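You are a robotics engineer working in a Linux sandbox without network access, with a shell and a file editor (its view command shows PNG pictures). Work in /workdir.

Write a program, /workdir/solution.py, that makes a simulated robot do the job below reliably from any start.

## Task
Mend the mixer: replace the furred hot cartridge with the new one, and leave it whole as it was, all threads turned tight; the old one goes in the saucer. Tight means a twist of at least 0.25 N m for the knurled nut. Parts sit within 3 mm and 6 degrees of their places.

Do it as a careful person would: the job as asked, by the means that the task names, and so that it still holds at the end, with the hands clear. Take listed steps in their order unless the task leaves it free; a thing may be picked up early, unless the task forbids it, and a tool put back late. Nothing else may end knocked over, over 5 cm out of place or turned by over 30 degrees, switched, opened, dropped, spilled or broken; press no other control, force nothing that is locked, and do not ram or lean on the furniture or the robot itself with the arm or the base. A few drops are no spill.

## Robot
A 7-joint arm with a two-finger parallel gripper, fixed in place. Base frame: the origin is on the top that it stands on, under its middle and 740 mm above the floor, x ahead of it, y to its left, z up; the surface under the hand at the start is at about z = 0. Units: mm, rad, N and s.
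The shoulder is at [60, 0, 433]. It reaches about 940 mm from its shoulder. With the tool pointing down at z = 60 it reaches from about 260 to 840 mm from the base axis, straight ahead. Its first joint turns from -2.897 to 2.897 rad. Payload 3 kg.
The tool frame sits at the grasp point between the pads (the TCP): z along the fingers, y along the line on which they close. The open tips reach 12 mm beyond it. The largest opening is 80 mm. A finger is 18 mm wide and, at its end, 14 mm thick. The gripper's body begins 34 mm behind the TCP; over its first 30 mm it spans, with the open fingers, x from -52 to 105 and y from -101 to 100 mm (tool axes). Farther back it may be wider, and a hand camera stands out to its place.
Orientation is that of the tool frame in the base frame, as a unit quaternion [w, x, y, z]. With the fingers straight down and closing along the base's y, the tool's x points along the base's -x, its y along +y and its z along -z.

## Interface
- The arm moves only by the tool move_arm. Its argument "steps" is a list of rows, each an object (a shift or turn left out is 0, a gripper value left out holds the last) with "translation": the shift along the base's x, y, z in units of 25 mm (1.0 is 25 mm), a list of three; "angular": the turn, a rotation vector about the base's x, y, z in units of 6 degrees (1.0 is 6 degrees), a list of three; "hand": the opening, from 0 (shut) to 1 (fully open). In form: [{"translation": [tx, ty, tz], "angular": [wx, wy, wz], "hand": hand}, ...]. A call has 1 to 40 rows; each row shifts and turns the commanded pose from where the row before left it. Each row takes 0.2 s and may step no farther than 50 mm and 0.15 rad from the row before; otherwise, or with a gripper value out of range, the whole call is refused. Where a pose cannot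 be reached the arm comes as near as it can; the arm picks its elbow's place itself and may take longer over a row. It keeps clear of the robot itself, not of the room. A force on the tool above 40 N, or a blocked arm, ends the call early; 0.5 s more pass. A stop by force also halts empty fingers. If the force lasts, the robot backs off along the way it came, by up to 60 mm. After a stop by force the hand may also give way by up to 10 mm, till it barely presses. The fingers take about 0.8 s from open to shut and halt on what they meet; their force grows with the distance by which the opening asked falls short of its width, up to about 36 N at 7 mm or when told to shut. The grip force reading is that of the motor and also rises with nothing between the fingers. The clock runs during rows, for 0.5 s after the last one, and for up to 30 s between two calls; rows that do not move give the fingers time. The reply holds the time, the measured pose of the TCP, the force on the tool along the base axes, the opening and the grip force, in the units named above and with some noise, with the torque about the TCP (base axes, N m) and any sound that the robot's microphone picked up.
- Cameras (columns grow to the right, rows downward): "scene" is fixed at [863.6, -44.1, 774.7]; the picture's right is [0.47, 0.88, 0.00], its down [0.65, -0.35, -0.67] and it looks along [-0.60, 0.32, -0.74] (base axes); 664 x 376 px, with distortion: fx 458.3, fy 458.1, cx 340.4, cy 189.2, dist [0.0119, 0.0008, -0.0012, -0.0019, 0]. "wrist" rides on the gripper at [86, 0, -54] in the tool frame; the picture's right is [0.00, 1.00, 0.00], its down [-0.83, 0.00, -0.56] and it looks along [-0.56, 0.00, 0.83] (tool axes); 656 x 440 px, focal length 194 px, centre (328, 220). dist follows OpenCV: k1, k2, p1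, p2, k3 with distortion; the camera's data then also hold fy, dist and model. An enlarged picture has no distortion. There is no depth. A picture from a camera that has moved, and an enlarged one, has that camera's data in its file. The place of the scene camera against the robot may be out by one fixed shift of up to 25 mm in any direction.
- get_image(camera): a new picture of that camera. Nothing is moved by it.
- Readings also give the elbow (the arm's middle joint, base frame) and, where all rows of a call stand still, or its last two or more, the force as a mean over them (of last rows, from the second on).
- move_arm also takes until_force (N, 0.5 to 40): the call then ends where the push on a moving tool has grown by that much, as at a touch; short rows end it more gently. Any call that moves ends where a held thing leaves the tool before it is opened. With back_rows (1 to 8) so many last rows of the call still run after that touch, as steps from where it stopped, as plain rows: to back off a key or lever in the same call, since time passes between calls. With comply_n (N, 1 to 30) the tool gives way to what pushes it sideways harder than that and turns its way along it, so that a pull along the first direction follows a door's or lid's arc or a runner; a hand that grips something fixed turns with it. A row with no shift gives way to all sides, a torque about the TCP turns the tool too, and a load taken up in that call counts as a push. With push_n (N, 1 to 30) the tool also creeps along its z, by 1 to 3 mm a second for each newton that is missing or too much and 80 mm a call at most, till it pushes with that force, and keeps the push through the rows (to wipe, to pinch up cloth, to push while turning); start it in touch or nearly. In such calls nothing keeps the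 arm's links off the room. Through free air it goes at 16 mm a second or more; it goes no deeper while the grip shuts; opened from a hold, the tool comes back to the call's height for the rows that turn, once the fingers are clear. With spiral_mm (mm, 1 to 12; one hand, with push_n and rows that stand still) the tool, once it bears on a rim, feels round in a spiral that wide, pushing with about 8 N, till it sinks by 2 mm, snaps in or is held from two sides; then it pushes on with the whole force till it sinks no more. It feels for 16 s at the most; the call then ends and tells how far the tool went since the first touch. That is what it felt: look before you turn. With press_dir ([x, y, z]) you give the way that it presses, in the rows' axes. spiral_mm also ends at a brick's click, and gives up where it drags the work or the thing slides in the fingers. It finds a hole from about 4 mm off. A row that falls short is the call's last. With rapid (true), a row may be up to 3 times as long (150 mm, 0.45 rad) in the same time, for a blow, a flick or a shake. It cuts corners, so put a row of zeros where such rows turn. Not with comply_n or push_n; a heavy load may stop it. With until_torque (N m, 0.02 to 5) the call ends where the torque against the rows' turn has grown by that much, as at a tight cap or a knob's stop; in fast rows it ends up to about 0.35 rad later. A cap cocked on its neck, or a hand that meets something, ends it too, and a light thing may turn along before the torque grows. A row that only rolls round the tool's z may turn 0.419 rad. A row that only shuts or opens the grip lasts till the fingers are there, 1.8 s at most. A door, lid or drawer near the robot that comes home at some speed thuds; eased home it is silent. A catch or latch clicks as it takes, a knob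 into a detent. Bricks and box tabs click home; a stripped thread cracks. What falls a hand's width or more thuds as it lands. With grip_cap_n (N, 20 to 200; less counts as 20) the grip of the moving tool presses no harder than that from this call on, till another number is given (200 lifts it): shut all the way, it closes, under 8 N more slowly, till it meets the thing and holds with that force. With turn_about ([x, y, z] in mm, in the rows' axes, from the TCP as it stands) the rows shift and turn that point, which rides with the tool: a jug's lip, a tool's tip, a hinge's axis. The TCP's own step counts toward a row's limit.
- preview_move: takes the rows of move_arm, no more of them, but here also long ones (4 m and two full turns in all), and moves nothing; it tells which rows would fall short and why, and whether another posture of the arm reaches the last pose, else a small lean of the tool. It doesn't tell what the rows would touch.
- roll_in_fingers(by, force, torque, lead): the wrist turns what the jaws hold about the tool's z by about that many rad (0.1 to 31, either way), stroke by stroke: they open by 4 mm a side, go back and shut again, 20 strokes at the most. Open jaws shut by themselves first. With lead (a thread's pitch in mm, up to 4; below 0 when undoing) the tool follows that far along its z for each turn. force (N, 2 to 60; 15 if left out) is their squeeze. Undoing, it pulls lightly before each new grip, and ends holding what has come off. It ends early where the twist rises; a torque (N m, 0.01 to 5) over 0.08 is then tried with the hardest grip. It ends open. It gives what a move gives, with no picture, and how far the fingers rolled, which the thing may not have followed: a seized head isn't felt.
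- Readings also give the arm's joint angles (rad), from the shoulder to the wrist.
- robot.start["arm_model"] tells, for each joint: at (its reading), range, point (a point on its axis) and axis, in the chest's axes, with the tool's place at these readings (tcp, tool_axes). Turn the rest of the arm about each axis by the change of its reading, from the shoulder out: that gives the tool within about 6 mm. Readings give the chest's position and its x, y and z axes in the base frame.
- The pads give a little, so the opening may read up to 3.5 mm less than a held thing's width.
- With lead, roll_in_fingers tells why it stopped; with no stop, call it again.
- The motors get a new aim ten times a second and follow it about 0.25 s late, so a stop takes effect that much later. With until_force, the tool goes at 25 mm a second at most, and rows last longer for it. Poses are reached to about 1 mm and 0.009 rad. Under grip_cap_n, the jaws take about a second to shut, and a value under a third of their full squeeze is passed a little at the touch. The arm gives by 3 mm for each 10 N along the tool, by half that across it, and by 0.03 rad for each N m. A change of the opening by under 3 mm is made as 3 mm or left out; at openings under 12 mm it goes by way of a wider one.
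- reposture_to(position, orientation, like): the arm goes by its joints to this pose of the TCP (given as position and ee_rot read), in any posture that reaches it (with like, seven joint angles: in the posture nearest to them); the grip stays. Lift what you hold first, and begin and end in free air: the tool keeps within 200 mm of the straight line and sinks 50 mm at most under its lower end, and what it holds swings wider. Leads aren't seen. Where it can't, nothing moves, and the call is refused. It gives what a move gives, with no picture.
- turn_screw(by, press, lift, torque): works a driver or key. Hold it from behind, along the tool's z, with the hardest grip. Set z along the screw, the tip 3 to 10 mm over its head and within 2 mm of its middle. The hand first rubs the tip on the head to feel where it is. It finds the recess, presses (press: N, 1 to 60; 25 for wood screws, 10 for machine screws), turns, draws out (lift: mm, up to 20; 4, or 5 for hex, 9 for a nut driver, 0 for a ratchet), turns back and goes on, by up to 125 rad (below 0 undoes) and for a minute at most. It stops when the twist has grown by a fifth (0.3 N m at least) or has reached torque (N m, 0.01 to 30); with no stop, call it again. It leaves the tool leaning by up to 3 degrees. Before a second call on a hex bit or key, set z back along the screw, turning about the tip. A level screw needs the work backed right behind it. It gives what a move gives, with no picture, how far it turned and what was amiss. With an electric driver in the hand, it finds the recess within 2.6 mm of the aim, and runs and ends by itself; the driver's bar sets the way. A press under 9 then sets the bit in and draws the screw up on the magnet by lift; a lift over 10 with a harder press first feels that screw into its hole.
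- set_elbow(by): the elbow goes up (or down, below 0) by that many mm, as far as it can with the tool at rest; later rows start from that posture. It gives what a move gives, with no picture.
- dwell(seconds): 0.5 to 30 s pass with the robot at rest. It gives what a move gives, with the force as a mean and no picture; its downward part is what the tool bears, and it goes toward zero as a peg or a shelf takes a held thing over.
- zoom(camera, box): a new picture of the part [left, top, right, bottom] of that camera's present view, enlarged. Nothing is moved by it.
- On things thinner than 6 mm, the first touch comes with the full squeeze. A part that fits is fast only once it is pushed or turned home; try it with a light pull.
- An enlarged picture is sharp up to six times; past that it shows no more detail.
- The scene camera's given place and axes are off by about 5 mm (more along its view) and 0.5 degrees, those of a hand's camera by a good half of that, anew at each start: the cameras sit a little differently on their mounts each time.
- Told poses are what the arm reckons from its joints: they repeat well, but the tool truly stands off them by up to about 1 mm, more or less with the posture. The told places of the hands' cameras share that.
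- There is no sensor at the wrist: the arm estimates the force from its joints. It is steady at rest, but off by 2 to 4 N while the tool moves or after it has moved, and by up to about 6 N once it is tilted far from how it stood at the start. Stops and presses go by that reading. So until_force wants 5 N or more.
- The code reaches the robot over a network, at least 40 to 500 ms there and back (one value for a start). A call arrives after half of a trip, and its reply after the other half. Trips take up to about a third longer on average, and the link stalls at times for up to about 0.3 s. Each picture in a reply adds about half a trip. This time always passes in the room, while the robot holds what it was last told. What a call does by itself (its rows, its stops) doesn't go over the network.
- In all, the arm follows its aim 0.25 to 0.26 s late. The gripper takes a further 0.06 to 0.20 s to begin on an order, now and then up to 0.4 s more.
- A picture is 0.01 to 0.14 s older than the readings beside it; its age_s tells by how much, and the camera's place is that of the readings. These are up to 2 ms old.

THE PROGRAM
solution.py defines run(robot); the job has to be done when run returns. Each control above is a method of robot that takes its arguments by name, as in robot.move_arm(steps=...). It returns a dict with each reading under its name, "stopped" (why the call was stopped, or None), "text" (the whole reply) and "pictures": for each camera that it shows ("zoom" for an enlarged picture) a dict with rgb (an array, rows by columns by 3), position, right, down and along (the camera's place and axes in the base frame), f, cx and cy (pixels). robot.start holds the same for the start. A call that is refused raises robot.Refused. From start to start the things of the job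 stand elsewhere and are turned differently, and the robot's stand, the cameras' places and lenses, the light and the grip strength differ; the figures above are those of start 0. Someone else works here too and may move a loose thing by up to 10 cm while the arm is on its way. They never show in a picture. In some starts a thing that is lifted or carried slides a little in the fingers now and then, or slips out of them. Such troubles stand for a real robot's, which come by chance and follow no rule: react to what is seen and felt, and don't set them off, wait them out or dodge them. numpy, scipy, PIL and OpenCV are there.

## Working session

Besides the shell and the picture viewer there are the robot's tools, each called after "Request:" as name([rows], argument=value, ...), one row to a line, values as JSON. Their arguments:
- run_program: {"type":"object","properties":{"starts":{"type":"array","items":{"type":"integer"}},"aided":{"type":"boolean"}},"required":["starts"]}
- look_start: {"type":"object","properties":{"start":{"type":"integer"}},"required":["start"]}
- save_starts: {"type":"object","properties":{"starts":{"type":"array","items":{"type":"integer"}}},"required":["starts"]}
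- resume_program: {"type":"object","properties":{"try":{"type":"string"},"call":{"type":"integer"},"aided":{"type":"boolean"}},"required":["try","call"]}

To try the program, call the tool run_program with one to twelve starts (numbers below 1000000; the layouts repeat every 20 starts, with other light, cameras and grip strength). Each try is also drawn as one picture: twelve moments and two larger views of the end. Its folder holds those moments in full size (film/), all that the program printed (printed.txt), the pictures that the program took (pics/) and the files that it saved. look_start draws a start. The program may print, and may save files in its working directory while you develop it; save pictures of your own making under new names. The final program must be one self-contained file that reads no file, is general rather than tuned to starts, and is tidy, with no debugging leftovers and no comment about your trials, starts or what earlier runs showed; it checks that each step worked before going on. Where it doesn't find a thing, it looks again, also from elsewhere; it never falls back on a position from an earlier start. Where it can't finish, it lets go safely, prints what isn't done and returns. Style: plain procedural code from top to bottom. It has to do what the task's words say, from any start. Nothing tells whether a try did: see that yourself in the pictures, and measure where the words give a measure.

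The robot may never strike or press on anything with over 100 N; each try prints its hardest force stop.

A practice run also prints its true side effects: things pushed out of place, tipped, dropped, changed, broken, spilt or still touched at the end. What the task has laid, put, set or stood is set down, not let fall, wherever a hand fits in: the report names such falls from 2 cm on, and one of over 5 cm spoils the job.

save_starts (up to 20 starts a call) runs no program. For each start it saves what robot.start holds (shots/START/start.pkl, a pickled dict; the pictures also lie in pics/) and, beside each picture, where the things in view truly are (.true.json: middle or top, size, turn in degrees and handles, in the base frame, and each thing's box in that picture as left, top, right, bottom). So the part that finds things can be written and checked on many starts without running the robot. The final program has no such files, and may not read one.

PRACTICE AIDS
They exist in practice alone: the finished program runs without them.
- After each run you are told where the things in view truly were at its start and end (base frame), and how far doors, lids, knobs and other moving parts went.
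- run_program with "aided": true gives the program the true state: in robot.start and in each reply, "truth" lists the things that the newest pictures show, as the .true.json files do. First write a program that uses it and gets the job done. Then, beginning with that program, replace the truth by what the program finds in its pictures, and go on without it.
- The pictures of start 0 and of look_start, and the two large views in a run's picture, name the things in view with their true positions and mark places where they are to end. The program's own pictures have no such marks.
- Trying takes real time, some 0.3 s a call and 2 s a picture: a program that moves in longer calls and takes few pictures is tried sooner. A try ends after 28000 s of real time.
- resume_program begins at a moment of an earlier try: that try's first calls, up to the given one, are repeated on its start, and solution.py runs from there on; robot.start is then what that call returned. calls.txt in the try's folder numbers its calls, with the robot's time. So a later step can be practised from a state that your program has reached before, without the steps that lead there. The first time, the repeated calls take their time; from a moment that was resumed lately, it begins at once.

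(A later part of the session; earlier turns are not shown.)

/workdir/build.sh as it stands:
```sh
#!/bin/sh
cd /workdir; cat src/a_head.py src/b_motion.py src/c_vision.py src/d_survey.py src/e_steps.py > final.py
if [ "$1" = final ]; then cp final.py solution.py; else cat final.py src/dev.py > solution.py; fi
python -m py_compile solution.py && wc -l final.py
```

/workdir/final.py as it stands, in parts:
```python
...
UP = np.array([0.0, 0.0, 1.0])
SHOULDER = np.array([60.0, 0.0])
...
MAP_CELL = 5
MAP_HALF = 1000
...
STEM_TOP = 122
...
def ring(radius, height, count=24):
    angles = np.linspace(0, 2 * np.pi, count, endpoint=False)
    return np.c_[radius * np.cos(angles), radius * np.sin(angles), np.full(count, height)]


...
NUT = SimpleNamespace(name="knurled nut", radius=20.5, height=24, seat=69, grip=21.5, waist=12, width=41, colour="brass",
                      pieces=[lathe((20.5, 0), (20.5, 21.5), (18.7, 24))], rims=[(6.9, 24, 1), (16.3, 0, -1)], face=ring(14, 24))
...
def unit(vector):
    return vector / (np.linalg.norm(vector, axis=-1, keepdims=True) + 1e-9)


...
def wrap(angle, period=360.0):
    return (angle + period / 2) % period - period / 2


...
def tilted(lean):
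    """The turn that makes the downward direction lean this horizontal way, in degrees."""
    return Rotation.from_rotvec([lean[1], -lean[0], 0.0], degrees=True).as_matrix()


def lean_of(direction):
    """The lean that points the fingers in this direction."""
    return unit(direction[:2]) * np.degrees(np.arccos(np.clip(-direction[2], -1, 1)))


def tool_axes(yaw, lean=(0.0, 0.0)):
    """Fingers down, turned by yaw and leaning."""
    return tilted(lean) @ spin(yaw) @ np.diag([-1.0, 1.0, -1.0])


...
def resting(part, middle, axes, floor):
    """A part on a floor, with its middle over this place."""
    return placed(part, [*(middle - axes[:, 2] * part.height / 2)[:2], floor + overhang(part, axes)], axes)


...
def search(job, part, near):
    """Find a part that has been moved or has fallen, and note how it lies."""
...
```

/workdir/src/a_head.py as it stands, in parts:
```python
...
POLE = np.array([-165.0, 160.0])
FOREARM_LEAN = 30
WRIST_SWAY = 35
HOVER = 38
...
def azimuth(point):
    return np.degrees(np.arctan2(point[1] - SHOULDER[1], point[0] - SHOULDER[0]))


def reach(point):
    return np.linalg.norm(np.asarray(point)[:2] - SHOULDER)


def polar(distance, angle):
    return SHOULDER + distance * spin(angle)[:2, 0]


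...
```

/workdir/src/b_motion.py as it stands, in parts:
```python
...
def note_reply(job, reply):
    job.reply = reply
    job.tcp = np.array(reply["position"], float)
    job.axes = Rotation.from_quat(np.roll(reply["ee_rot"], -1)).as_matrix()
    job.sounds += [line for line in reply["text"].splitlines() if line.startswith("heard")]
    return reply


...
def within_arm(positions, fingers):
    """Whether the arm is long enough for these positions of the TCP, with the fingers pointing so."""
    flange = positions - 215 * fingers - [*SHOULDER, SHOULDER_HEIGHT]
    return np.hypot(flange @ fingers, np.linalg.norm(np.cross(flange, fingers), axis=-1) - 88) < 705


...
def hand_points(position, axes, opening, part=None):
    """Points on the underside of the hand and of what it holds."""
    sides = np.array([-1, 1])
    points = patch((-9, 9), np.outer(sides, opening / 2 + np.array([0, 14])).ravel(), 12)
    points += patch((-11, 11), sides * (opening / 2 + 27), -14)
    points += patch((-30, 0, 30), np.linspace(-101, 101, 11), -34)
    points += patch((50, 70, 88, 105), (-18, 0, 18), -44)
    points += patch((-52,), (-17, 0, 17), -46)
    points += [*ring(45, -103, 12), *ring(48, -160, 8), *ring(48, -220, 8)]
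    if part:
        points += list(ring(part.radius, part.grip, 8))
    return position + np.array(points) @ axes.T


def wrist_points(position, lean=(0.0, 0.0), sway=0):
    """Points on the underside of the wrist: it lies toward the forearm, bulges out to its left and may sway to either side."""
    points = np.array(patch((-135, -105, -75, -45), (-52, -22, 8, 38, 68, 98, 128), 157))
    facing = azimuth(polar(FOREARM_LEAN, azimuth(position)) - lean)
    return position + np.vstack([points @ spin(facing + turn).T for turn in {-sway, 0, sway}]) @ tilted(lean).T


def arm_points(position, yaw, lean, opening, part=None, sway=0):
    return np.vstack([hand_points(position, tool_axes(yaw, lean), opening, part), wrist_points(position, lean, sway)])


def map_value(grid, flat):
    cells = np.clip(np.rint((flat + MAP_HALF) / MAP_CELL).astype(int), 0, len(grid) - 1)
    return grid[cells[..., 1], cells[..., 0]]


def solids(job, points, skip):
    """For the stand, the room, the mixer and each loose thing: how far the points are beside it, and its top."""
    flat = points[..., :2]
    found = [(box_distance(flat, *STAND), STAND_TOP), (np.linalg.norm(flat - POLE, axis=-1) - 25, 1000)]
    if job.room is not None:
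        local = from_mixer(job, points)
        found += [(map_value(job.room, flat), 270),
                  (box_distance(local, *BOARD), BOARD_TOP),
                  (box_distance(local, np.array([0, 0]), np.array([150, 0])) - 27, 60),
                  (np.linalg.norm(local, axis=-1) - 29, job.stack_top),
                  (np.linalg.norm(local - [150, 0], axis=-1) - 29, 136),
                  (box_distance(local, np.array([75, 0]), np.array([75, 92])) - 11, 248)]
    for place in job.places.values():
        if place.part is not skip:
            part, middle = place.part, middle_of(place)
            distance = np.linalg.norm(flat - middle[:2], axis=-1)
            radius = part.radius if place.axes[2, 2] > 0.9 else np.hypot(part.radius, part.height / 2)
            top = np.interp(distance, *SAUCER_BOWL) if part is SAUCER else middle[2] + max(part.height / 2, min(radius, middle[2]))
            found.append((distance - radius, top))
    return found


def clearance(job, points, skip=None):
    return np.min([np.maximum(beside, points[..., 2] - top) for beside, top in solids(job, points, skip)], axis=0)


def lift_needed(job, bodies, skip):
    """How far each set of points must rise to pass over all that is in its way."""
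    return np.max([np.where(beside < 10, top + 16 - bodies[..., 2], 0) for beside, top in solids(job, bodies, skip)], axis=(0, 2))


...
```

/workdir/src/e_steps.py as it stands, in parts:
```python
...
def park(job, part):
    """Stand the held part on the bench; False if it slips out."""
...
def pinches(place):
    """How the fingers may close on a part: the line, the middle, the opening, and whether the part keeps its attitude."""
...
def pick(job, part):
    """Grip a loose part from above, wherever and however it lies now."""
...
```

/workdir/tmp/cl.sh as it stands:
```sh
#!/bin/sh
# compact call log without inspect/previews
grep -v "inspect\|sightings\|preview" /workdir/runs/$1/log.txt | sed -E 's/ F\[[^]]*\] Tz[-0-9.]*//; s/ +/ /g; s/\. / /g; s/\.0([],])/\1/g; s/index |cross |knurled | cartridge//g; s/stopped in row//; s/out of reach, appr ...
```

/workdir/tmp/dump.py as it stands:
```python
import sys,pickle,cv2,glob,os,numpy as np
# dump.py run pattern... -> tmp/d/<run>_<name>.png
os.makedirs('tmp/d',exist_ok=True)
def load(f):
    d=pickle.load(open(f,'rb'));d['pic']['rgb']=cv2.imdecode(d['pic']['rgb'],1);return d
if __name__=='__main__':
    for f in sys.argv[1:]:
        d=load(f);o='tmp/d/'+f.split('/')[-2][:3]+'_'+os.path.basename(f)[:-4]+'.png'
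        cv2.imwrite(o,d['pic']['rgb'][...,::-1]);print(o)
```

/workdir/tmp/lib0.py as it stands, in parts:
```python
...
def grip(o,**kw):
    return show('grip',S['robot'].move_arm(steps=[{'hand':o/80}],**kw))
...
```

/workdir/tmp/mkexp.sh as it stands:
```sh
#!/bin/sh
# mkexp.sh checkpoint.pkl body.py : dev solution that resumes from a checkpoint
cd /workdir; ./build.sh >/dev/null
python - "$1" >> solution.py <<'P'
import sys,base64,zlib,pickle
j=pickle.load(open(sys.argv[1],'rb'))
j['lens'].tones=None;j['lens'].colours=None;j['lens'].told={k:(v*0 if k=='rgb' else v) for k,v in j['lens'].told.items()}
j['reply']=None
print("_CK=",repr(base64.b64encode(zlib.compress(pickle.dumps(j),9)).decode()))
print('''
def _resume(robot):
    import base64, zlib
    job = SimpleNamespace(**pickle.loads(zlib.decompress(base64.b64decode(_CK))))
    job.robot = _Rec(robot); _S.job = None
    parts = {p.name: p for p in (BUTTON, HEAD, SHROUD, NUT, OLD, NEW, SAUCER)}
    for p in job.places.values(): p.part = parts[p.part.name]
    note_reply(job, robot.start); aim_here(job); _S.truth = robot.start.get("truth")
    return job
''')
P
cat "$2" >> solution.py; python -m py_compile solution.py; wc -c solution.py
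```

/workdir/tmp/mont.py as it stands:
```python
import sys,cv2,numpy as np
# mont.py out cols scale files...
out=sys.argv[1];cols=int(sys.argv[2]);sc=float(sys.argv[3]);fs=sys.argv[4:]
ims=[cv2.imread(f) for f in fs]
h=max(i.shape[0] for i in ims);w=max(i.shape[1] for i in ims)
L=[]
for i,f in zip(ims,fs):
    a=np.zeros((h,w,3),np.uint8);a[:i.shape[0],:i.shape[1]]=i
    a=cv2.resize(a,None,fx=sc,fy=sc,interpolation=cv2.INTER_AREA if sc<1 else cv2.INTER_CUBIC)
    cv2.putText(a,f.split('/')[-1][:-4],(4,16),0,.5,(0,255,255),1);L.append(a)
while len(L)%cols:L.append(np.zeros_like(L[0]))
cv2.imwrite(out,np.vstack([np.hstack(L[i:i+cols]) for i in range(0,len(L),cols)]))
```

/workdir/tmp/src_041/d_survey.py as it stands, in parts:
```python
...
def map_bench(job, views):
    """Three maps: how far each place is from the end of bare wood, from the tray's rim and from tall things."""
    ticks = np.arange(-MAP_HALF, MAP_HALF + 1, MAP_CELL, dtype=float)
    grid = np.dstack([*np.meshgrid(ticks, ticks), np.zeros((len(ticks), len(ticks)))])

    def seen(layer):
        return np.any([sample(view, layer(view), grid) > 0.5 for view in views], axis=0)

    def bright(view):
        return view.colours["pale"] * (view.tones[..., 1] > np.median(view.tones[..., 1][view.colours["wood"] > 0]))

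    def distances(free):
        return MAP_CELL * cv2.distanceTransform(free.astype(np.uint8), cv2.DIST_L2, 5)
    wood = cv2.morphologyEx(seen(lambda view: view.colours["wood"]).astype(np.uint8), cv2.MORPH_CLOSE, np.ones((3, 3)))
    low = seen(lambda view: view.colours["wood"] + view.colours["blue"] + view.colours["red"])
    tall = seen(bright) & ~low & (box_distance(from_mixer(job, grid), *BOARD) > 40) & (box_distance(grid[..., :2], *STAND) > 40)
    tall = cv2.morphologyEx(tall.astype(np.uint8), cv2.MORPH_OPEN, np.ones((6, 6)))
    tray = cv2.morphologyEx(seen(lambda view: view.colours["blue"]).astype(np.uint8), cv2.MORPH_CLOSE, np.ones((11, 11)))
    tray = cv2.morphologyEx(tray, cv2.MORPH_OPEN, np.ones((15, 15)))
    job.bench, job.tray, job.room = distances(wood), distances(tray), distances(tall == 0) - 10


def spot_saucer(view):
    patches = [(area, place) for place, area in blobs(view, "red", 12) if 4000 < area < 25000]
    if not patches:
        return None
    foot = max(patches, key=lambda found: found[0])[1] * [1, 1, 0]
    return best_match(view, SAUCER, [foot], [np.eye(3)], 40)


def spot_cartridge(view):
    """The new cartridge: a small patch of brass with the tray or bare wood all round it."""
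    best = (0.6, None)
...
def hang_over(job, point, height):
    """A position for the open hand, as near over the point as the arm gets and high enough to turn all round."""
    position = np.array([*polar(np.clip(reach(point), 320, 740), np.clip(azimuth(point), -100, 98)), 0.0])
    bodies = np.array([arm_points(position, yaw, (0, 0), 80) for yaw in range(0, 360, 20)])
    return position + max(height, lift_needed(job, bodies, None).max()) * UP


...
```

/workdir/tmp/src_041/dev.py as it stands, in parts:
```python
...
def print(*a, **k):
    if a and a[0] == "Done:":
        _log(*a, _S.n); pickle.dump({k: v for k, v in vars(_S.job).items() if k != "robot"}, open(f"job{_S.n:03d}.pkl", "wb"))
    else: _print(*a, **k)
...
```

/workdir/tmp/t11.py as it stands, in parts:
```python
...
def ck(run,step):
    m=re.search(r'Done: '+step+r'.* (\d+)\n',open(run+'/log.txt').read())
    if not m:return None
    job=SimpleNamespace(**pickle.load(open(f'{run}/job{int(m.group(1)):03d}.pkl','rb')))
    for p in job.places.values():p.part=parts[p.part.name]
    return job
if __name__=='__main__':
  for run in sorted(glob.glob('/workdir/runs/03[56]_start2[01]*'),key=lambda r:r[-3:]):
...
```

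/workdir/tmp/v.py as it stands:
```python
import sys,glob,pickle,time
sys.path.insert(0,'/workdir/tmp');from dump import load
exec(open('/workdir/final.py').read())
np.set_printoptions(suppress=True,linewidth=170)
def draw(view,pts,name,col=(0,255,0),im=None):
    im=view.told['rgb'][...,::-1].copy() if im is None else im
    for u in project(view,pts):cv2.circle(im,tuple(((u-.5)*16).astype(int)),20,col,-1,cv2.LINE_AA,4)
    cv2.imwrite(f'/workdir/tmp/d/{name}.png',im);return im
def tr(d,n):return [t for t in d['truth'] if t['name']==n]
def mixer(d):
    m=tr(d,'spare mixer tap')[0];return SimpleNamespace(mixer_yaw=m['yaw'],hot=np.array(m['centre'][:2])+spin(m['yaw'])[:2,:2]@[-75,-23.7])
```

```bash
cd /workdir && tmp/cl.sh 043_start242 150 | sed -n '7,$p'; grep -c preview runs/043_start242/log.txt
```

```text
426 UNWIND
431 suspects old [[390, 138, 12]]
435 suspects old []
439 suspects old [[389, 141, 12]]
445 suspects old []
452 suspects old []
458 suspects old []
462 suspects old []
462 SEARCH old [405.6 113.9 12 ] yaw -58 up 0.0 true [389, 139, 12] yaw -148.0 tilt 90
467 suspects old [[390, 140, 12]]
490 pose 0.62 mid [389.3 140.1 12 ] axis [-0.54 0.84 -0 ] old [405.7 114.9 12 ] yaw -57 up -0.0 true [389, 139, 12] yaw -148.0 tilt 90
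502 suspects old [[390, 142, 12]]
507 suspects old [[389, 140, 12]]
512 suspects old []
515 suspects old [[390, 140, 12]]
521 suspects old []
528 suspects old []
534 suspects old []
539 suspects old []
539 SEARCH old [405.7 114.9 12 ] yaw -57 up -0.0 true [389, 139, 12] yaw -148.0 tilt 90
539 grips old [405.7 114.9 12 ] yaw -57 up -0.0 true [389, 139, 12] yaw -148.0 tilt 90 3 [(60, [7, 12], [377, 116, 119], [0, 18]), (75, [4, 14], [385,
 #94 548 take_askew move p[377.1, 115.7, 119.3] o71.8 q[0.3, 0.3, 0, 2.9, -0, -0, -0.7] 
 #96 550 take_askew move p[377.3, 115.7, 119.1] o71.8 q[-0.2, 0.4, 0.3, 2.9, -0.2, -0.3, -0.7] 
 #97 555 take_askew move p[390.2, 137.5, 16.8] o71.8 q[0, 0.8, 0.2, 2.7, -0, -0.5, -0.8] 
 #98 557 take_askew move p[389.5, 136.6, 16.5] o34.6 q[0, 0.8, 0.2, 2.7, -0, -0.5, -0.9] 
 #99 562 take_askew move p[377.6, 116.2, 119.4] o34.6 q[-0.2, 0.4, 0.4, 2.9, -0.2, -0.3, -0.8] 
 #100 563 take_askew move p[377.7, 116.3, 119.5] o34.6 q[0.4, 0.3, 0, 2.9, 0.1, -0, -0.8] 
 #101 564 raise_elbow set_ p[377.5, 116.3, 119.3] o34.6 q[0.4, 0.3, 0, 2.9, 0.1, -0, -0.8] ['OOR: row 1']
564 spot old [ -5 468 0.] 0
 #103 571 set_right move p[-4.4, 467.1, 62.8] o34.6 q[1.7, 0.6, -0, 2.4, 0.1, 0.1, -0.1] 
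 #104 573 set_right move p[-4.1, 467.8, 47.6] o34.6 q[1.7, 0.7, -0, 2.4, 0.1, 0.1, -0.1] 
 #105 576 set_right move p[-4.5, 467.8, 18.4] o34.6 q[1.7, 0.8, -0, 2.3, 0.1, 0.1, -0.1] [' 11: the force on the tool changed by as much as was ask']
 #106 578 set_right move p[-4.6, 467.7, 18.4] o42.6 q[1.7, 0.8, -0, 2.3, 0.1, 0.1, -0.1] 
 #107 579 set_right dwel p[-4.6, 467.8, 18.4] o42.6 q[1.7, 0.8, -0, 2.3, 0.1, 0.1, -0.1] 
 #108 582 set_right move p[-3.8, 467.6, 63.2] o42.6 q[1.7, 0.6, -0, 2.4, 0.1, 0.1, -0.1] 
 #109 583 set_right move p[-4.2, 466.8, 133.2] o42.6 q[1.8, 0.4, -0, 2.5, 0.1, 0.3, -0] 
 #110 584 set_right move p[-4, 467.2, 133] o42.6 q[1.8, 0.4, -0, 2.5, 0.1, 0.3, -0] 
584 RIGHTED old [ -4 468 18.]
588 suspects old [[-14, 475, 12]]
612 pose 0.77 mid [-16.4 471.6 12 ] axis [-0.79 0.61 0 ] old [ 7.4 453.4 12 ] yaw -38 up 0.0 true [-17, 471, 12] yaw -128.0 tilt 90
612 SEARCH old [ 7.4 453.4 12 ] yaw -38 up 0.0 true [-17, 471, 12] yaw -128.0 tilt 90
612 grips old [ 7.4 453.4 12 ] yaw -38 up 0.0 true [-17, 471, 12] yaw -128.0 tilt 90 92 [(143, [22, -17], [-71, 513, 110], [-44, 52]), (143, [22, -17]
 #127 628 take_askew move p[-69.9, 512.5, 110.3] o46.0 q[1.6, 0.6, 0.1, 2.2, -0.3, 0.3, -0.5] 
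 #129 630 take_askew move p[-71, 513.6, 110.2] o46.0 q[1.9, 0.7, 0, 1.9, -0.4, 1, -0.3] 
 #130 635 take_askew move p[-31, 483.7, 17.6] o46.0 q[1.8, 0.9, -0, 2, -0.4, 0.8, -0.3] 
 #131 637 take_askew move p[-30.9, 483.7, 17.6] o8.4 q[1.8, 0.9, -0, 2, -0.4, 0.8, -0.3] 
 #132 642 take_askew move p[-71.2, 513.6, 110.2] o8.4 q[1.9, 0.7, 0, 1.9, -0.3, 1, -0.3] 
 #133 644 take_askew move p[-70.9, 513.4, 110.3] o8.4 q[1.7, 0.6, 0.1, 2.2, -0.2, 0.3, -0.5] 
 #134 645 raise_elbow set_ p[-71, 513.1, 110.1] o8.4 q[1.7, 0.6, 0.1, 2.2, -0.2, 0.3, -0.5] ['OOR: row 1']
645 spot old [-20 498 0.] 180
 #136 652 set_right move p[-19.1, 497.5, 96.7] o8.4 q[1.1, 0.7, 0.5, 2.2, -0.9, 0.4, -2.5] 
 #137 655 set_right move p[-16.6, 484.9, 88.2] o8.4 q[1.1, 0.8, 0.6, 2, -0.6, 1, -2.8] [' 5: the arm was blocked (hand on something outside); the']
 #138 657 set_right move p[-16.7, 474.7, 87.1] o8.4 q[1.1, 0.8, 0.6, 2, -0.6, 1, -2.8] [' 2: the arm was blocked (hand on something outside); the']
 #139 658 set_right move p[-19.4, 497.2, 96.5] o8.4 q[1.1, 0.7, 0.5, 2.2, -0.9, 0.4, -2.5] 
658 spot old [ -5 423 0.] 150
 #141 662 set_right move p[-4.2, 421.9, 96.2] o8.4 q[1.2, 0.5, 0.4, 2.5, -0.9, 0.2, -1.9] 
 #142 664 set_right move p[-4.7, 421.9, 81.7] o8.4 q[0.9, 0.9, 0.7, 2, -0.3, 1.1, -2.5] 
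 #143 668 set_right move p[-4.1, 423.1, 52.4] o8.4 q[0.9, 1, 0.7, 2, -0.3, 1.1, -2.5] [' 11: the force on the tool changed by as much as was ask']
 #144 669 set_right move p[-4.2, 423.1, 52.4] o42.6 q[0.9, 1, 0.7, 2, -0.3, 1.1, -2.5] 
 #145 671 set_right dwel p[-4.2, 423.2, 52.4] o42.6 q[0.9, 1, 0.7, 2, -0.3, 1.1, -2.5] 
 #146 674 set_right move p[7, 451.8, 84.7] o42.6 q[0.9, 1, 0.7, 1.9, -0.3, 1.2, -2.5] 
 #147 675 set_right move p[7.2, 448.5, 109.8] o42.6 q[0.9, 0.9, 0.7, 1.9, -0.3, 1.2, -2.5] [' 3: the arm was blocked; the commanded pose is now the m'
 #148 677 set_right move p[6.8, 448, 110] o42.6 q[1.1, 0.5, 0.5, 2.4, -0.9, 0.3, -2] 
677 RIGHTED old [ -4 423 52.]
685 suspects old [[-1, 434, 30]]
709 pose 0.77 mid [ -0.5 433.4 30 ] axis [0 0 1.] old [ -0.5 433.4 0 ] yaw -0 up 1.0 true [-1, 432, 30] yaw -10.0 tilt 0
709 SEARCH old [ -0.5 433.4 0 ] yaw -0 up 1.0 true [-1, 432, 30] yaw -10.0 tilt 0
 #165 717 pick move p[-0.1, 432.8, 92.2] o31.5 q[2, 0.5, -0.2, 2.5, 0.5, 0.2, 1.3] 
717 match old [ -0.1 433.4 0 ] yaw 98 up 1.0 true [-1, 432, 30] yaw -10.0 tilt 0 (0.64, 0.83)
 #168 720 pick move p[0.7, 433.5, 92.2] o31.5 q[2, 0.5, -0.2, 2.5, 0.5, 0.2, 1.3] 
 #169 722 pick move p[-0.4, 433.4, 53.9] o31.5 q[1.9, 0.6, -0.1, 2.4, 0.6, 0.1, 1.3] 
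 #170 723 pick move p[-0.3, 433.3, 53.9] o8.4 q[1.9, 0.6, -0.1, 2.4, 0.6, 0.1, 1.3] 
 #172 734 lay_in_saucer move p[701.9, 187.7, 107.5] o8.4 q[0.3, 0.8, -0, 1.7, 0, 0.6, -0] 
 #173 735 lay_in_saucer move p[752.5, 258.4, 104.9] o8.4 q[0.4, 1.1, 0, 1.3, 0, 0.8, 0] 
 #174 736 lay_in_saucer move p[763.1, 261.4, 98.8] o8.4 q[0.4, 1.1, 0, 1.2, 0, 0.8, 0] 
736 depth old -1.0 true [ 0.9 0.8 -0.2] tilt 0
736 match saucer [768.9 263.5 0 ] yaw -0 up 1.0 true [767, 264, 12] yaw -1.0 tilt 0 (0.65, 0.88)
 #177 742 lower_onto move p[763.7, 262, 59.3] o8.4 q[0.4, 1.2, 0, 1.1, -0, 0.8, 0] [' 16: the force on the tool changed by as much as was ask']
 #178 743 lower_onto move p[763.2, 261.8, 59.2] o27.4 q[0.4, 1.2, 0, 1.1, -0, 0.8, 0] 
 #179 744 lay_in_saucer move p[763.5, 261.6, 99.1] o27.4 q[0.4, 1.1, 0, 1.2, -0, 0.9, 0] 
 #180 745 lay_in_saucer move p[753.4, 258.4, 104.6] o27.4 q[0.4, 1.1, 0, 1.3, -0, 0.8, 0] 
745 insaucer True
0
```

```bash
cd /workdir && cat > tmp/maps.py <<'E'
import sys,numpy as np,cv2
ims=[]
for run in sys.argv[1:]:
    z=np.load(f'/workdir/runs/{run}/maps.npz');im=np.zeros((401,401,3),np.uint8)
    im[z['bench']>0]=(60,130,190);im[z['tray']>0]=(200,80,0);im[z['room']<=-9]=(255,255,255)
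    cv2.circle(im,(212,200),136,(0,255,0),1);cv2.rectangle(im,(161,172),(231,241),(0,0,255),1)
    im=im[::-1][10:330,110:].copy();cv2.putText(im,run[-3:],(5,310),0,.6,(0,255,255),1);ims.append(im)
while len(ims)%5:ims.append(ims[0]*0)
cv2.imwrite('/workdir/tmp/m.png',np.vstack([np.hstack(ims[i:i+5]) for i in range(0,len(ims),5)]))
E
python tmp/maps.py $(for s in $(seq 200 219); do ls -d runs/03[56]_start$s | tail -1 | xargs basename; done); python tmp/dump.py runs/041_start242/d0*overview.pkl >/dev/null; python tmp/mont.py tmp/m2.png 2 1 $(ls tmp/d/041*overview* | tail -4)
```

```text
(no output)
```

View /workdir/tmp/m.png

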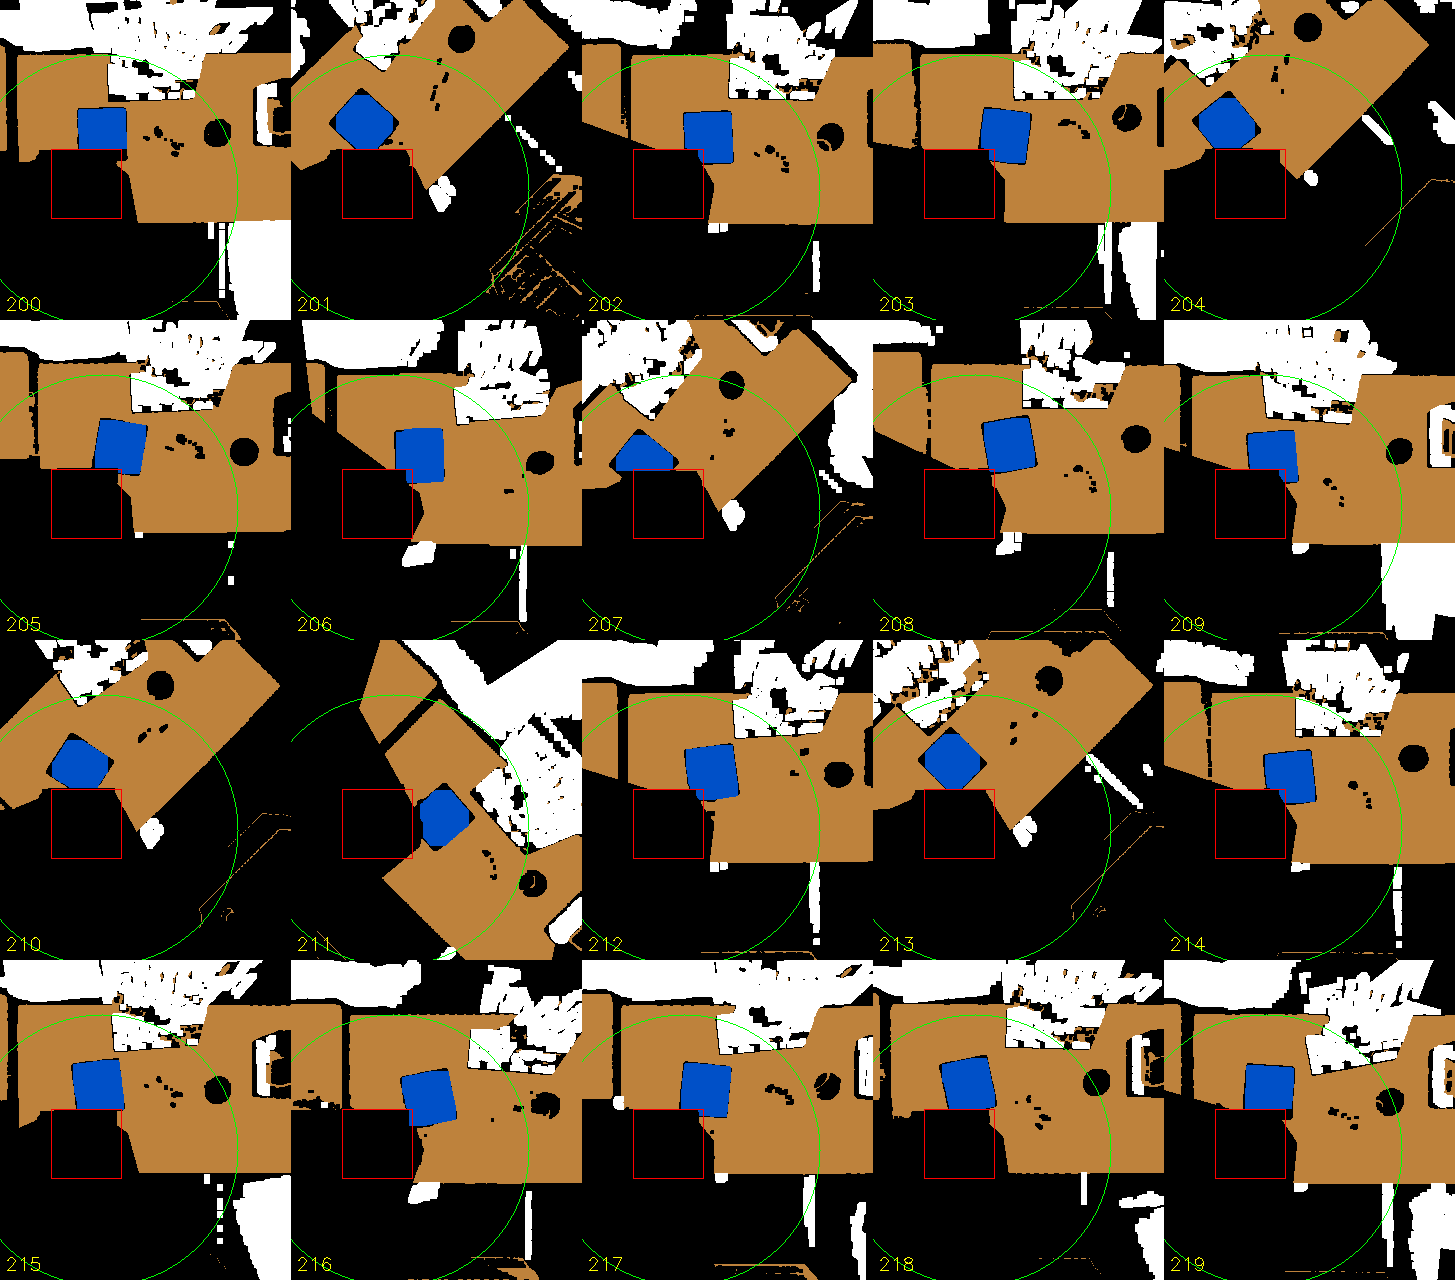

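View /workdir/tmp/m2.png

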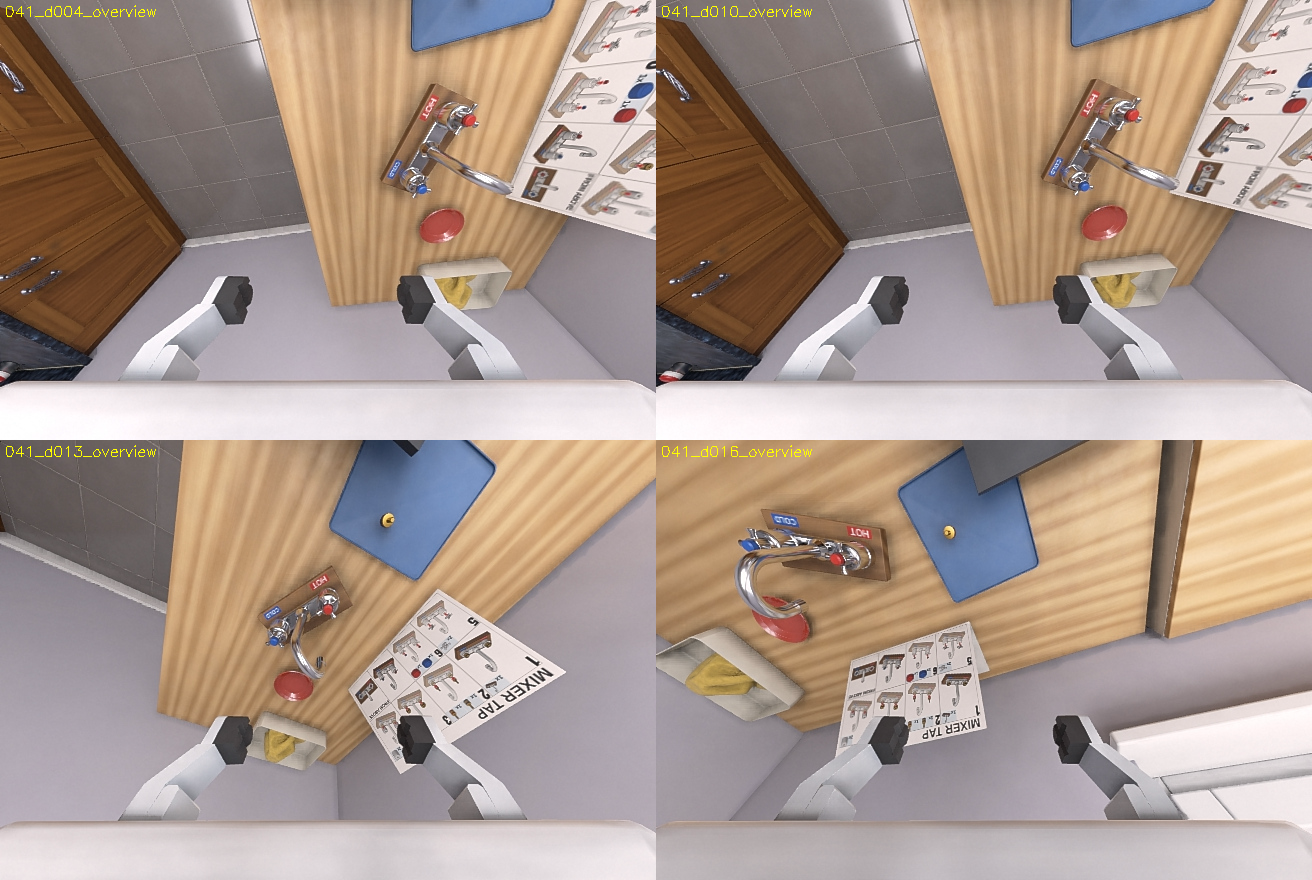

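```bash
cd /workdir && cat > tmp/t13.py <<'E'
exec(open('/workdir/tmp/t11.py').read().split("if __name__")[0])
ticks = np.arange(-MAP_HALF, MAP_HALF + 1, MAP_CELL, dtype=float)
grid = np.dstack(np.meshgrid(ticks, ticks))
for run in sorted(glob.glob('/workdir/runs/03[56]_start2*')+glob.glob('/workdir/runs/041*'),key=lambda r:int(r[-3:])%20):
    job=ck(run,'find the things')
    _, labels, stats, _ = cv2.connectedComponentsWithStats((job.bench > 20).astype(np.uint8))
    top = grid[labels == 1 + np.argmax(stats[1:, cv2.CC_STAT_AREA])]
    ways = ring(1, 0, 180)[:, :2]
    depths = ((top - SHOULDER) @ ways.T).max(axis=0)+20
    lows=[i for i in range(180) if depths[i]==np.roll(depths,10-i)[:21].min()]
    s=job.places['saucer'].foot[:2]
    print(run[-3:],[(2*i,round(depths[i]),round(depths[i]-(s-SHOULDER)@ways[i])) for i in lows])
E
python tmp/t13.py
```

```text
200 [(198, -118, 504)]
240 [(198, -121, 504)]
201 [(136, 730, 454), (262, -38, 743)]
241 [(134, 727, 434), (260, -30, 754)]
202 [(90, 680, 424), (224, 16, 700)]
242 [(90, 680, 416), (224, 16, 710)]
203 [(90, 685, 327), (228, 20, 781)]
223 [(90, 685, 332), (228, 14, 769)]
243 [(92, 688, 352), (230, 21, 775)]
204 [(134, 782, 358), (268, -70, 723)]
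244 [(134, 786, 347), (268, -75, 733)]
205 [(90, 740, 458), (236, -3, 619)]
205 [(90, 740, 457), (236, -6, 616)]
245 [(90, 735, 448), (238, -1, 607)]
206 [(92, 684, 466), (216, 6, 727)]
246 [(90, 685, 446), (214, 8, 737)]
207 [(136, 719, 460), (264, -23, 606)]
247 [(134, 733, 444), (264, -33, 613)]
208 [(192, -108, 729)]
228 [(190, -112, 712)]
248 [(192, -107, 744)]
209 [(90, 675, 383), (230, 35, 672)]
249 [(184, -118, 553)]
210 [(136, 724, 441), (260, -35, 706)]
250 [(136, 724, 432), (262, -33, 706)]
211 [(46, 640, 354), (180, 50, 730)]
251 [(46, 649, 361), (180, 45, 729)]
212 [(188, -109, 676)]
233 [(224, -129, 645)]
213 [(224, -127, 633)]
214 [(90, 685, 330), (226, 17, 772)]
215 [(204, -122, 512)]
216 [(90, 680, 469), (222, 21, 709)]
217 [(90, 725, 417), (234, -7, 646)]
218 [(90, 735, 398), (244, 20, 581)]
219 [(90, 680, 442), (230, 28, 598)]
```

```bash
cd /workdir && sed -i 's/(job.bench > 20).astype(np.uint8)/(cv2.erode(((job.bench > 0) | (cv2.dilate(job.tray, np.ones((7, 7))) > 0)).astype(np.uint8), np.ones((7, 7))))/; s/max(axis=0)+20/max(axis=0)+15/' tmp/t13.py && python tmp/t13.py | sed -E 's/, \((1[89][0-9]|2[0-9][0-9]), -?[0-9]{1,3}, [0-9]+\)//' | tr '\n' ' '
```

```text
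200 [(90, 685, 402)] 240 [(90, 685, 405)] 201 [(134, 722, 420), (136, 722, 447)] 241 [(134, 718, 425)] 202 [(90, 680, 424)] 242 [(90, 680, 416)] 203 [(90, 680, 322)] 223 [(90, 680, 327)] 243 [(92, 688, 352)] 204 [(134, 779, 355)] 244 [(134, 777, 338)] 205 [(90, 735, 453)] 205 [(90, 735, 452)] 245 [(90, 735, 448)] 206 [(92, 684, 466)] 246 [(90, 680, 441)] 207 [(136, 710, 451)] 247 [(134, 724, 435)] 208 [(88, 779, 406)] 228 [(90, 720, 375)] 248 [(90, 740, 382)] 209 [(90, 675, 383)] 249 [(90, 675, 380)] 210 [(136, 715, 432)] 250 [(136, 717, 426)] 211 [(46, 634, 347)] 251 [(46, 642, 354)] 212 [(90, 685, 409)] 233 [(136, 722, 471)] 213 [(132, 761, 466)] 214 [(90, 685, 330)] 215 [(90, 735, 437)] 216 [(90, 675, 464)] 217 [(90, 725, 417)] 218 [(90, 730, 393)] 219 [(90, 680, 442)] 
```

```bash
cd /workdir && python - <<'E'
p='src/d_survey.py'; s=open(p).read()
s=s.replace('''    job.bench, job.tray, job.room = distances(wood), distances(tray), distances(tall == 0) - 10
''','''    job.bench, job.tray, job.room = distances(wood), distances(tray), distances(tall == 0) - 10
    job.wall = back_edge(grid[..., :2], (distances((wood > 0) | (distances(tray == 0) < 20)) > 20) & (job.room > 20))


def back_edge(grid, bench):
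    """The long edge of the bench that is the farther from the robot, where the wall is: its outward direction and its distance."""
    _, labels, stats, _ = cv2.connectedComponentsWithStats(bench.astype(np.uint8))
    ways = ring(1, 0, 180)[:, :2]
    depths = (grid[labels == 1 + np.argmax(stats[1:, cv2.CC_STAT_AREA])] @ ways.T).max(axis=0) + 20
    across = np.argmin(depths[:90] + depths[90:])
    back = across if depths[across] > depths[across + 90] else across + 90
    return ways[back], depths[back]
''')
s=s.replace('''"""Three maps: how far each place is from the end of bare wood, from the tray's rim and from tall things."""''','''"""The wall, and three maps: how far each place is from the end of bare wood, from the tray's rim and from tall things."""''')
s=s.replace('''    position = np.array([*polar(np.clip(reach(point), 320, 740), np.clip(azimuth(point), -100, 98)), 0.0])
''','''    position = np.array([*polar(np.clip(reach(point), 320, 740), np.clip(azimuth(point), -100, 98)), 0.0])
    position[:2] -= job.wall[0] * max(125 - wall_distance(job, position[:2]), 0)
''')
open(p,'w').write(s)
p='src/b_motion.py'; s=open(p).read()
s=s.replace('''def solids(job, points, skip):''','''def wall_distance(job, flat):
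    outward, distance = job.wall
    return distance - SILL - flat @ outward


def solids(job, points, skip):''')
s=s.replace('''        found += [(map_value(job.room, flat), 270),
''','''        found += [(wall_distance(job, flat), 1000),
                  (map_value(job.room, flat), 270),
''')
s=s.replace("*ring(48, -220, 8)]","*ring(48, -220, 8), *ring(48, -300, 8)]")
open(p,'w').write(s)
p='src/a_head.py'; s=open(p).read()
s=s.replace("FOREARM_LEAN = 30\n","SILL = 30\nFOREARM_LEAN = 30\n")
open(p,'w').write(s)
E
./build.sh
cat >> tmp/t11.py <<'E'
E
python - <<'E'
s=open('/workdir/tmp/t11.py').read()
s=s.replace("    return job\n","""    addwall(job)
    return job
def addwall(job):
    ticks = np.arange(-MAP_HALF, MAP_HALF + 1, MAP_CELL, dtype=float)
    grid = np.dstack(np.meshgrid(ticks, ticks))
    distances=lambda free:MAP_CELL * cv2.distanceTransform(free.astype(np.uint8), cv2.DIST_L2, 5)
    job.wall = back_edge(grid, (distances((job.bench > 0) | (distances(job.tray == 0) < 20)) > 20) & (job.room > 20))
""",1)
open('/workdir/tmp/t11.py','w').write(s)
E
cat > tmp/t13.py <<'E'
exec(open('/workdir/tmp/t11.py').read().split("if __name__")[0])
for run in sorted(glob.glob('/workdir/runs/03[56]_start2*')+glob.glob('/workdir/runs/041*'),key=lambda r:int(r[-3:])%20):
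    job=ck(run,'find the things');w,d=job.wall
    print(run[-3:],round(np.degrees(np.arctan2(w[1],w[0]))),round(d),round(wall_distance(job,job.places['saucer'].foot[:2])),round(wall_distance(job,job.places['new cartridge'].foot[:2])),end=' | ')
E
python tmp/t13.py
```

```text
1403 final.py
200 90 685 372 395 | 240 90 690 380 401 | 201 134 689 398 376 | 241 134 685 404 378 | 202 90 680 394 407 | 242 90 680 386 406 | 203 90 685 297 411 | 223 90 685 302 416 | 243 90 690 297 415 | 204 132 744 306 405 | 244 132 748 295 408 | 205 90 735 423 419 | 205 90 740 427 423 | 245 90 735 418 427 | 206 88 697 397 399 | 246 90 680 411 391 | 207 134 684 416 399 | 247 132 700 400 400 | 208 86 791 357 428 | 228 90 720 345 378 | 248 90 740 352 391 | 209 90 675 353 399 | 249 90 675 350 393 | 210 134 685 390 402 | 250 134 691 387 404 | 211 46 682 324 426 | 251 44 708 324 439 | 212 90 685 379 380 | 233 134 694 428 397 | 213 132 723 437 419 | 214 90 685 300 408 | 215 90 730 402 398 | 216 90 680 439 400 | 217 90 725 387 417 | 218 90 735 368 389 | 219 90 680 412 382 | 
```

```bash
cd /workdir && python - <<'E'
s=open('tmp/mkexp.sh').read()
s=s.replace("    note_reply(job, robot.start)","""    if not hasattr(job, "wall"):
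        ticks = np.arange(-MAP_HALF, MAP_HALF + 1, MAP_CELL, dtype=float)
        distances=lambda free:MAP_CELL * cv2.distanceTransform(free.astype(np.uint8), cv2.DIST_L2, 5)
        job.wall = back_edge(np.dstack(np.meshgrid(ticks, ticks)), (distances((job.bench > 0) | (distances(job.tray == 0) < 20)) > 20) & (job.room > 20))
    note_reply(job, robot.start)""")
open('tmp/mkexp.sh','w').write(s)
E
cat > tmp/exp7.py <<'E'
def run(robot):
    job = _resume(robot); job.stack_top = STEM_TOP
    search(job, NUT, job.tcp); pick(job, NUT); print(park(job, NUT))
E
sh tmp/mkexp.sh runs/041_start246/job087.pkl tmp/exp7.py; python tmp/t12.py | cut -c1-200 | grep -E "^(202|214|218|219|207)"
```

```text
460636 solution.py
202 428 30 -59 button [ 166 -234] z140 n16 | s head [  68 -151] z138 n11 | shroud [-414   94] z138 n19 | ed nut [ 235 -143] z138 n15 | tridge [270 200] z96 n25
207 302 69 -17 button [ 364 -171] z203 n19 | s head [-20 195] z216 n9 | shroud [ 252 -126] z184 n15 | ed nut [ 139 -177] z196 n13 | tridge [331 108] z164 n23
214 439 31 -61 button [ 167 -233] z140 n16 | s head [  69 -151] z138 n11 | shroud [ 344 -149] z138 n19 | ed nut [-478   21] z138 n20 | tridge [223 262] z152 n26
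218 350 48 -93 button [-138   52] z140 n20 | s head [338 214] z216 n21 | shroud [-414    8] z138 n23 | ed nut [287 -30] z230 n24 | tridge [194 307] z176 n24
219 344 35 -50 button [412 -29] z215 n19 | s head [-346  249] z138 n17 | shroud [ 302 -199] z196 n15 | ed nut [ 189 -182] z196 n12 | tridge [298 124] z176 n18
```

Request:
resume_program(try="runs/041_start246", call=230, aided=true)

```text
start 246: the program crashed; ended at 483 s after 30 calls; force stops 0; side effects: none; picture: runs/044_start246/film.png
truly, at the start (base frame, mm): spare mixer tap middle [549.0, 132.0, 124.0], turned 9.0 degrees; new cartridge middle [252.0, 258.0, 34.0], turned 2.0 degrees; chrome shroud middle [478.0, 97.0, 79.0], turned 9.0 degrees; cross head middle [478.0, 97.0, 112.0], turned 9.0 degrees; chrome shroud middle [627.0, 120.0, 79.0], turned 9.0 degrees; cross head middle [627.0, 120.0, 112.0], turned 9.0 degrees; hot index button middle [478.0, 97.0, 129.0], turned 9.0 degrees; cold index button middle [627.0, 120.0, 129.0], turned 9.0 degrees; mixer scrap top [779.0, 232.0, 5.0], turned -9.0 degrees
truly, at the end (base frame, mm): spare mixer tap middle [549.0, 132.0, 124.0], turned 9.0 degrees; new cartridge middle [252.0, 258.0, 34.0], turned 2.0 degrees; chrome shroud middle [373.0, 323.0, 21.0], turned 46.0 degrees; cross head middle [463.0, -69.0, 12.0], turned -39.0 degrees; chrome shroud middle [626.0, 119.0, 79.0], turned 9.0 degrees; cross head middle [626.0, 119.0, 112.0], turned 9.0 degrees; knurled nut middle [806.0, 351.0, 12.0], turned -103.0 degrees; hot index button middle [433.0, 248.0, 7.0], turned 25.0 degrees; cold index button middle [626.0, 120.0, 129.0], turned 9.0 degrees; furred hot cartridge middle [478.0, 97.0, 92.0],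 turned 9.0 degrees; mixer scrap top [779.0, 232.0, 5.0], turned -9.0 degrees; saucer middle [779.0, 232.0, 12.0], turned -9.0 degrees; mixer tap leaflet middle [584.0, 536.0, 133.0], turned 5.0 degrees; washing basket middle [1068.0, 360.0, 38.0], turned -90.0 degrees; yellow t-shirt middle [1076.0, 348.0, 36.0], its own corners (two of the hem, then the upper outer ends) [[1020.0, 312.0, 6.0], [1060.0, 326.0, 6.0], [1155.0, 298.0, 9.0], [1039.0, 440.0, 5.0]], the middle of its top edge [1155.0, 393.0, 13.0], 25% lying open
SEARCH knurled nut [805.3 351.1  24. ] yaw -0 up -1.0 true [806.0, 351.0, 12.0] yaw -103.0 tilt 180
SEARCH knurled nut [805.5 351.3  24. ] yaw 0 up -1.0 true [806.0, 351.0, 12.0] yaw -103.0 tilt 180
Traceback (most recent call last):
  File "solution.py", line 1507, in run
    search(job, NUT, job.tcp); pick(job, NUT); print(park(job, NUT))
                               ~~~~^^^^^^^^^^
  File "solution.py", line 1194, in pick
    search(job, part, set_right(job, place) if attempt else middle_of(place))
                      ~~~~~~~~~^^^^^^^^^^^^
  File "solution.py", line 1444, in wrapped
    r = f(*a, **k); after(r, *a, **k); return r
  File "solution.py", line 1158, in set_right
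    part, way = place.part, take_askew(job, place)
                            ~~~~~~~~~~^^^^^^^^^^^^
  File "solution.py", line 1153, in take_askew
    raise Trouble(f"the {place.part.name} is out of the hand's reach")
<run_path>.Trouble: the knurled nut is out of the hand's reach
```

```bash
cd /workdir && cat > tmp/t14.py <<'E'
exec(open('/workdir/tmp/t11.py').read().split("if __name__")[0])
job=ck('/workdir/runs/041_start246','take off the shroud');job.stack_top=122
place=resting(NUT,np.array([805.4,351,0]),tilted((180,0)),0);part=NUT;floor=0
for closing, waist, opening, firm in pinches(place)[:24]:
    for pitch in (-28,28):
        lean = lean_of(Rotation.from_rotvec(pitch * closing, degrees=True).apply(unit(closing * closing[2] - UP)))
        level = tilted(lean).T @ closing
        yaw = azimuth(waist) + 40 + wrap(np.degrees(np.arctan2(-level[0], level[1])) - azimuth(waist) - 40)
        tool = tool_axes(yaw, lean);grip = waist - max(2, (waist[2] - floor - 17.5) / tool[2, 2]) * tool[:, 2]
        if not within_arm(grip,tool[:,2]):continue
        way = np.array([grip - back * tool[:, 2] for back in range(0, 330, 15)])
        gaps = clearance(job, np.array([arm_points(position, yaw, lean, opening) for position in way]), part).min(axis=1)
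        free = lift_needed(job, np.array([arm_points(position, yaw, (0, 0), opening, part) for position in way]), part) == 0
        print(round(yaw),lean.round(),grip.round(),gaps.round()[::3],free[::3],within_arm(way,-UP)[::3],hand_points(grip, tool, opening)[:, 2].min().round(1))
E
python tmp/t14.py
```

```text
0 [28. -0.] [802. 351.  18.] [-0.  8.  5.  5.  5.  0.  2. 36.] [False  True False False False False  True  True] [False False False  True  True  True  True  True] 2.7
15 [27.  7.] [803. 350.  18.] [ 4. 15. 19. 10. -6. 30. 32. 45.] [False  True  True  True  True  True  True  True] [False False  True  True  True  True  True  True] 2.7
30 [24. 14.] [803. 350.  18.] [-10. -10. -10.  19.  48.  60.  53.  37.] [False False  True  True  True  True  True  True] [False False  True  True  True  True  True  True] 2.7
45 [20. 20.] [803. 349.  18.] [-10.   0.  26.  52.  62.  70.  69.  52.] [ True False  True  True  True  True  True  True] [False False  True  True  True  True  True  True] 2.7
180 [28. -0.] [802. 351.  18.] [-0.  8.  5.  5.  5.  0.  2. 36.] [False  True False False False False  True  True] [False False False  True  True  True  True  True] 2.7
195 [27.  7.] [803. 350.  18.] [ 4. 15. 19. 10. -6. 30. 32. 45.] [False  True  True  True  True  True  True  True] [False False  True  True  True  True  True  True] 2.7
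210 [24. 14.] [803. 350.  18.] [-10. -10. -10.  19.  48.  60.  68.  75.] [False False  True  True  True  True  True  True] [False False  True  True  True  True  True  True] 2.7
225 [20. 20.] [803. 349.  18.] [-10.   0.  26.  52.  78.  83.  91.  90.] [ True False  True  True  True  True  True  True] [False False  True  True  True  True  True  True] 2.7
```

```bash
cd /workdir && python - <<'E'
p='src/b_motion.py'; s=open(p).read()
s=s.replace("    facing = azimuth(polar(FOREARM_LEAN, azimuth(position)) - lean)\n","    facing = azimuth(polar(np.interp(reach(position), *FOREARM_LEANS), azimuth(position)) - lean)\n")
open(p,'w').write(s)
p='src/a_head.py'; s=open(p).read()
s=s.replace("FOREARM_LEAN = 30\n","FOREARM_LEANS = ((600, 820), (30, 60))\n")
open(p,'w').write(s)
E
./build.sh; python tmp/t14.py
```

```text
1403 final.py
0 [28. -0.] [802. 351.  18.] [-0.  8.  5.  5.  5.  0.  2. 36.] [False  True False False False False  True  True] [False False False  True  True  True  True  True] 2.7
15 [27.  7.] [803. 350.  18.] [ 4. 15. 19. 20. 25. 30. 32. 45.] [False  True  True  True  True  True  True  True] [False False  True  True  True  True  True  True] 2.7
30 [24. 14.] [803. 350.  18.] [-1. 18. 35. 35. 15. 39. 53. 37.] [False False  True  True  True  True  True  True] [False False  True  True  True  True  True  True] 2.7
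45 [20. 20.] [803. 349.  18.] [-7. 18. 55. 35. 16. 47. 69. 52.] [ True False  True  True  True  True  True  True] [False False  True  True  True  True  True  True] 2.7
180 [28. -0.] [802. 351.  18.] [-0.  8.  5.  5.  5.  0.  2. 36.] [False  True False False False False  True  True] [False False False  True  True  True  True  True] 2.7
195 [27.  7.] [803. 350.  18.] [ 4. 15. 19. 20. 25. 30. 32. 45.] [False  True  True  True  True  True  True  True] [False False  True  True  True  True  True  True] 2.7
210 [24. 14.] [803. 350.  18.] [ 4. 18. 35. 35. 15. 39. 68. 75.] [False False  True  True  True  True  True  True] [False False  True  True  True  True  True  True] 2.7
225 [20. 20.] [803. 349.  18.] [ 9. 18. 55. 35. 16. 47. 90. 90.] [ True False  True  True  True  True  True  True] [False False  True  True  True  True  True  True] 2.7
```

```bash
cd /workdir && sh tmp/mkexp.sh runs/041_start246/job087.pkl tmp/exp7.py
```

```text
460687 solution.py
```

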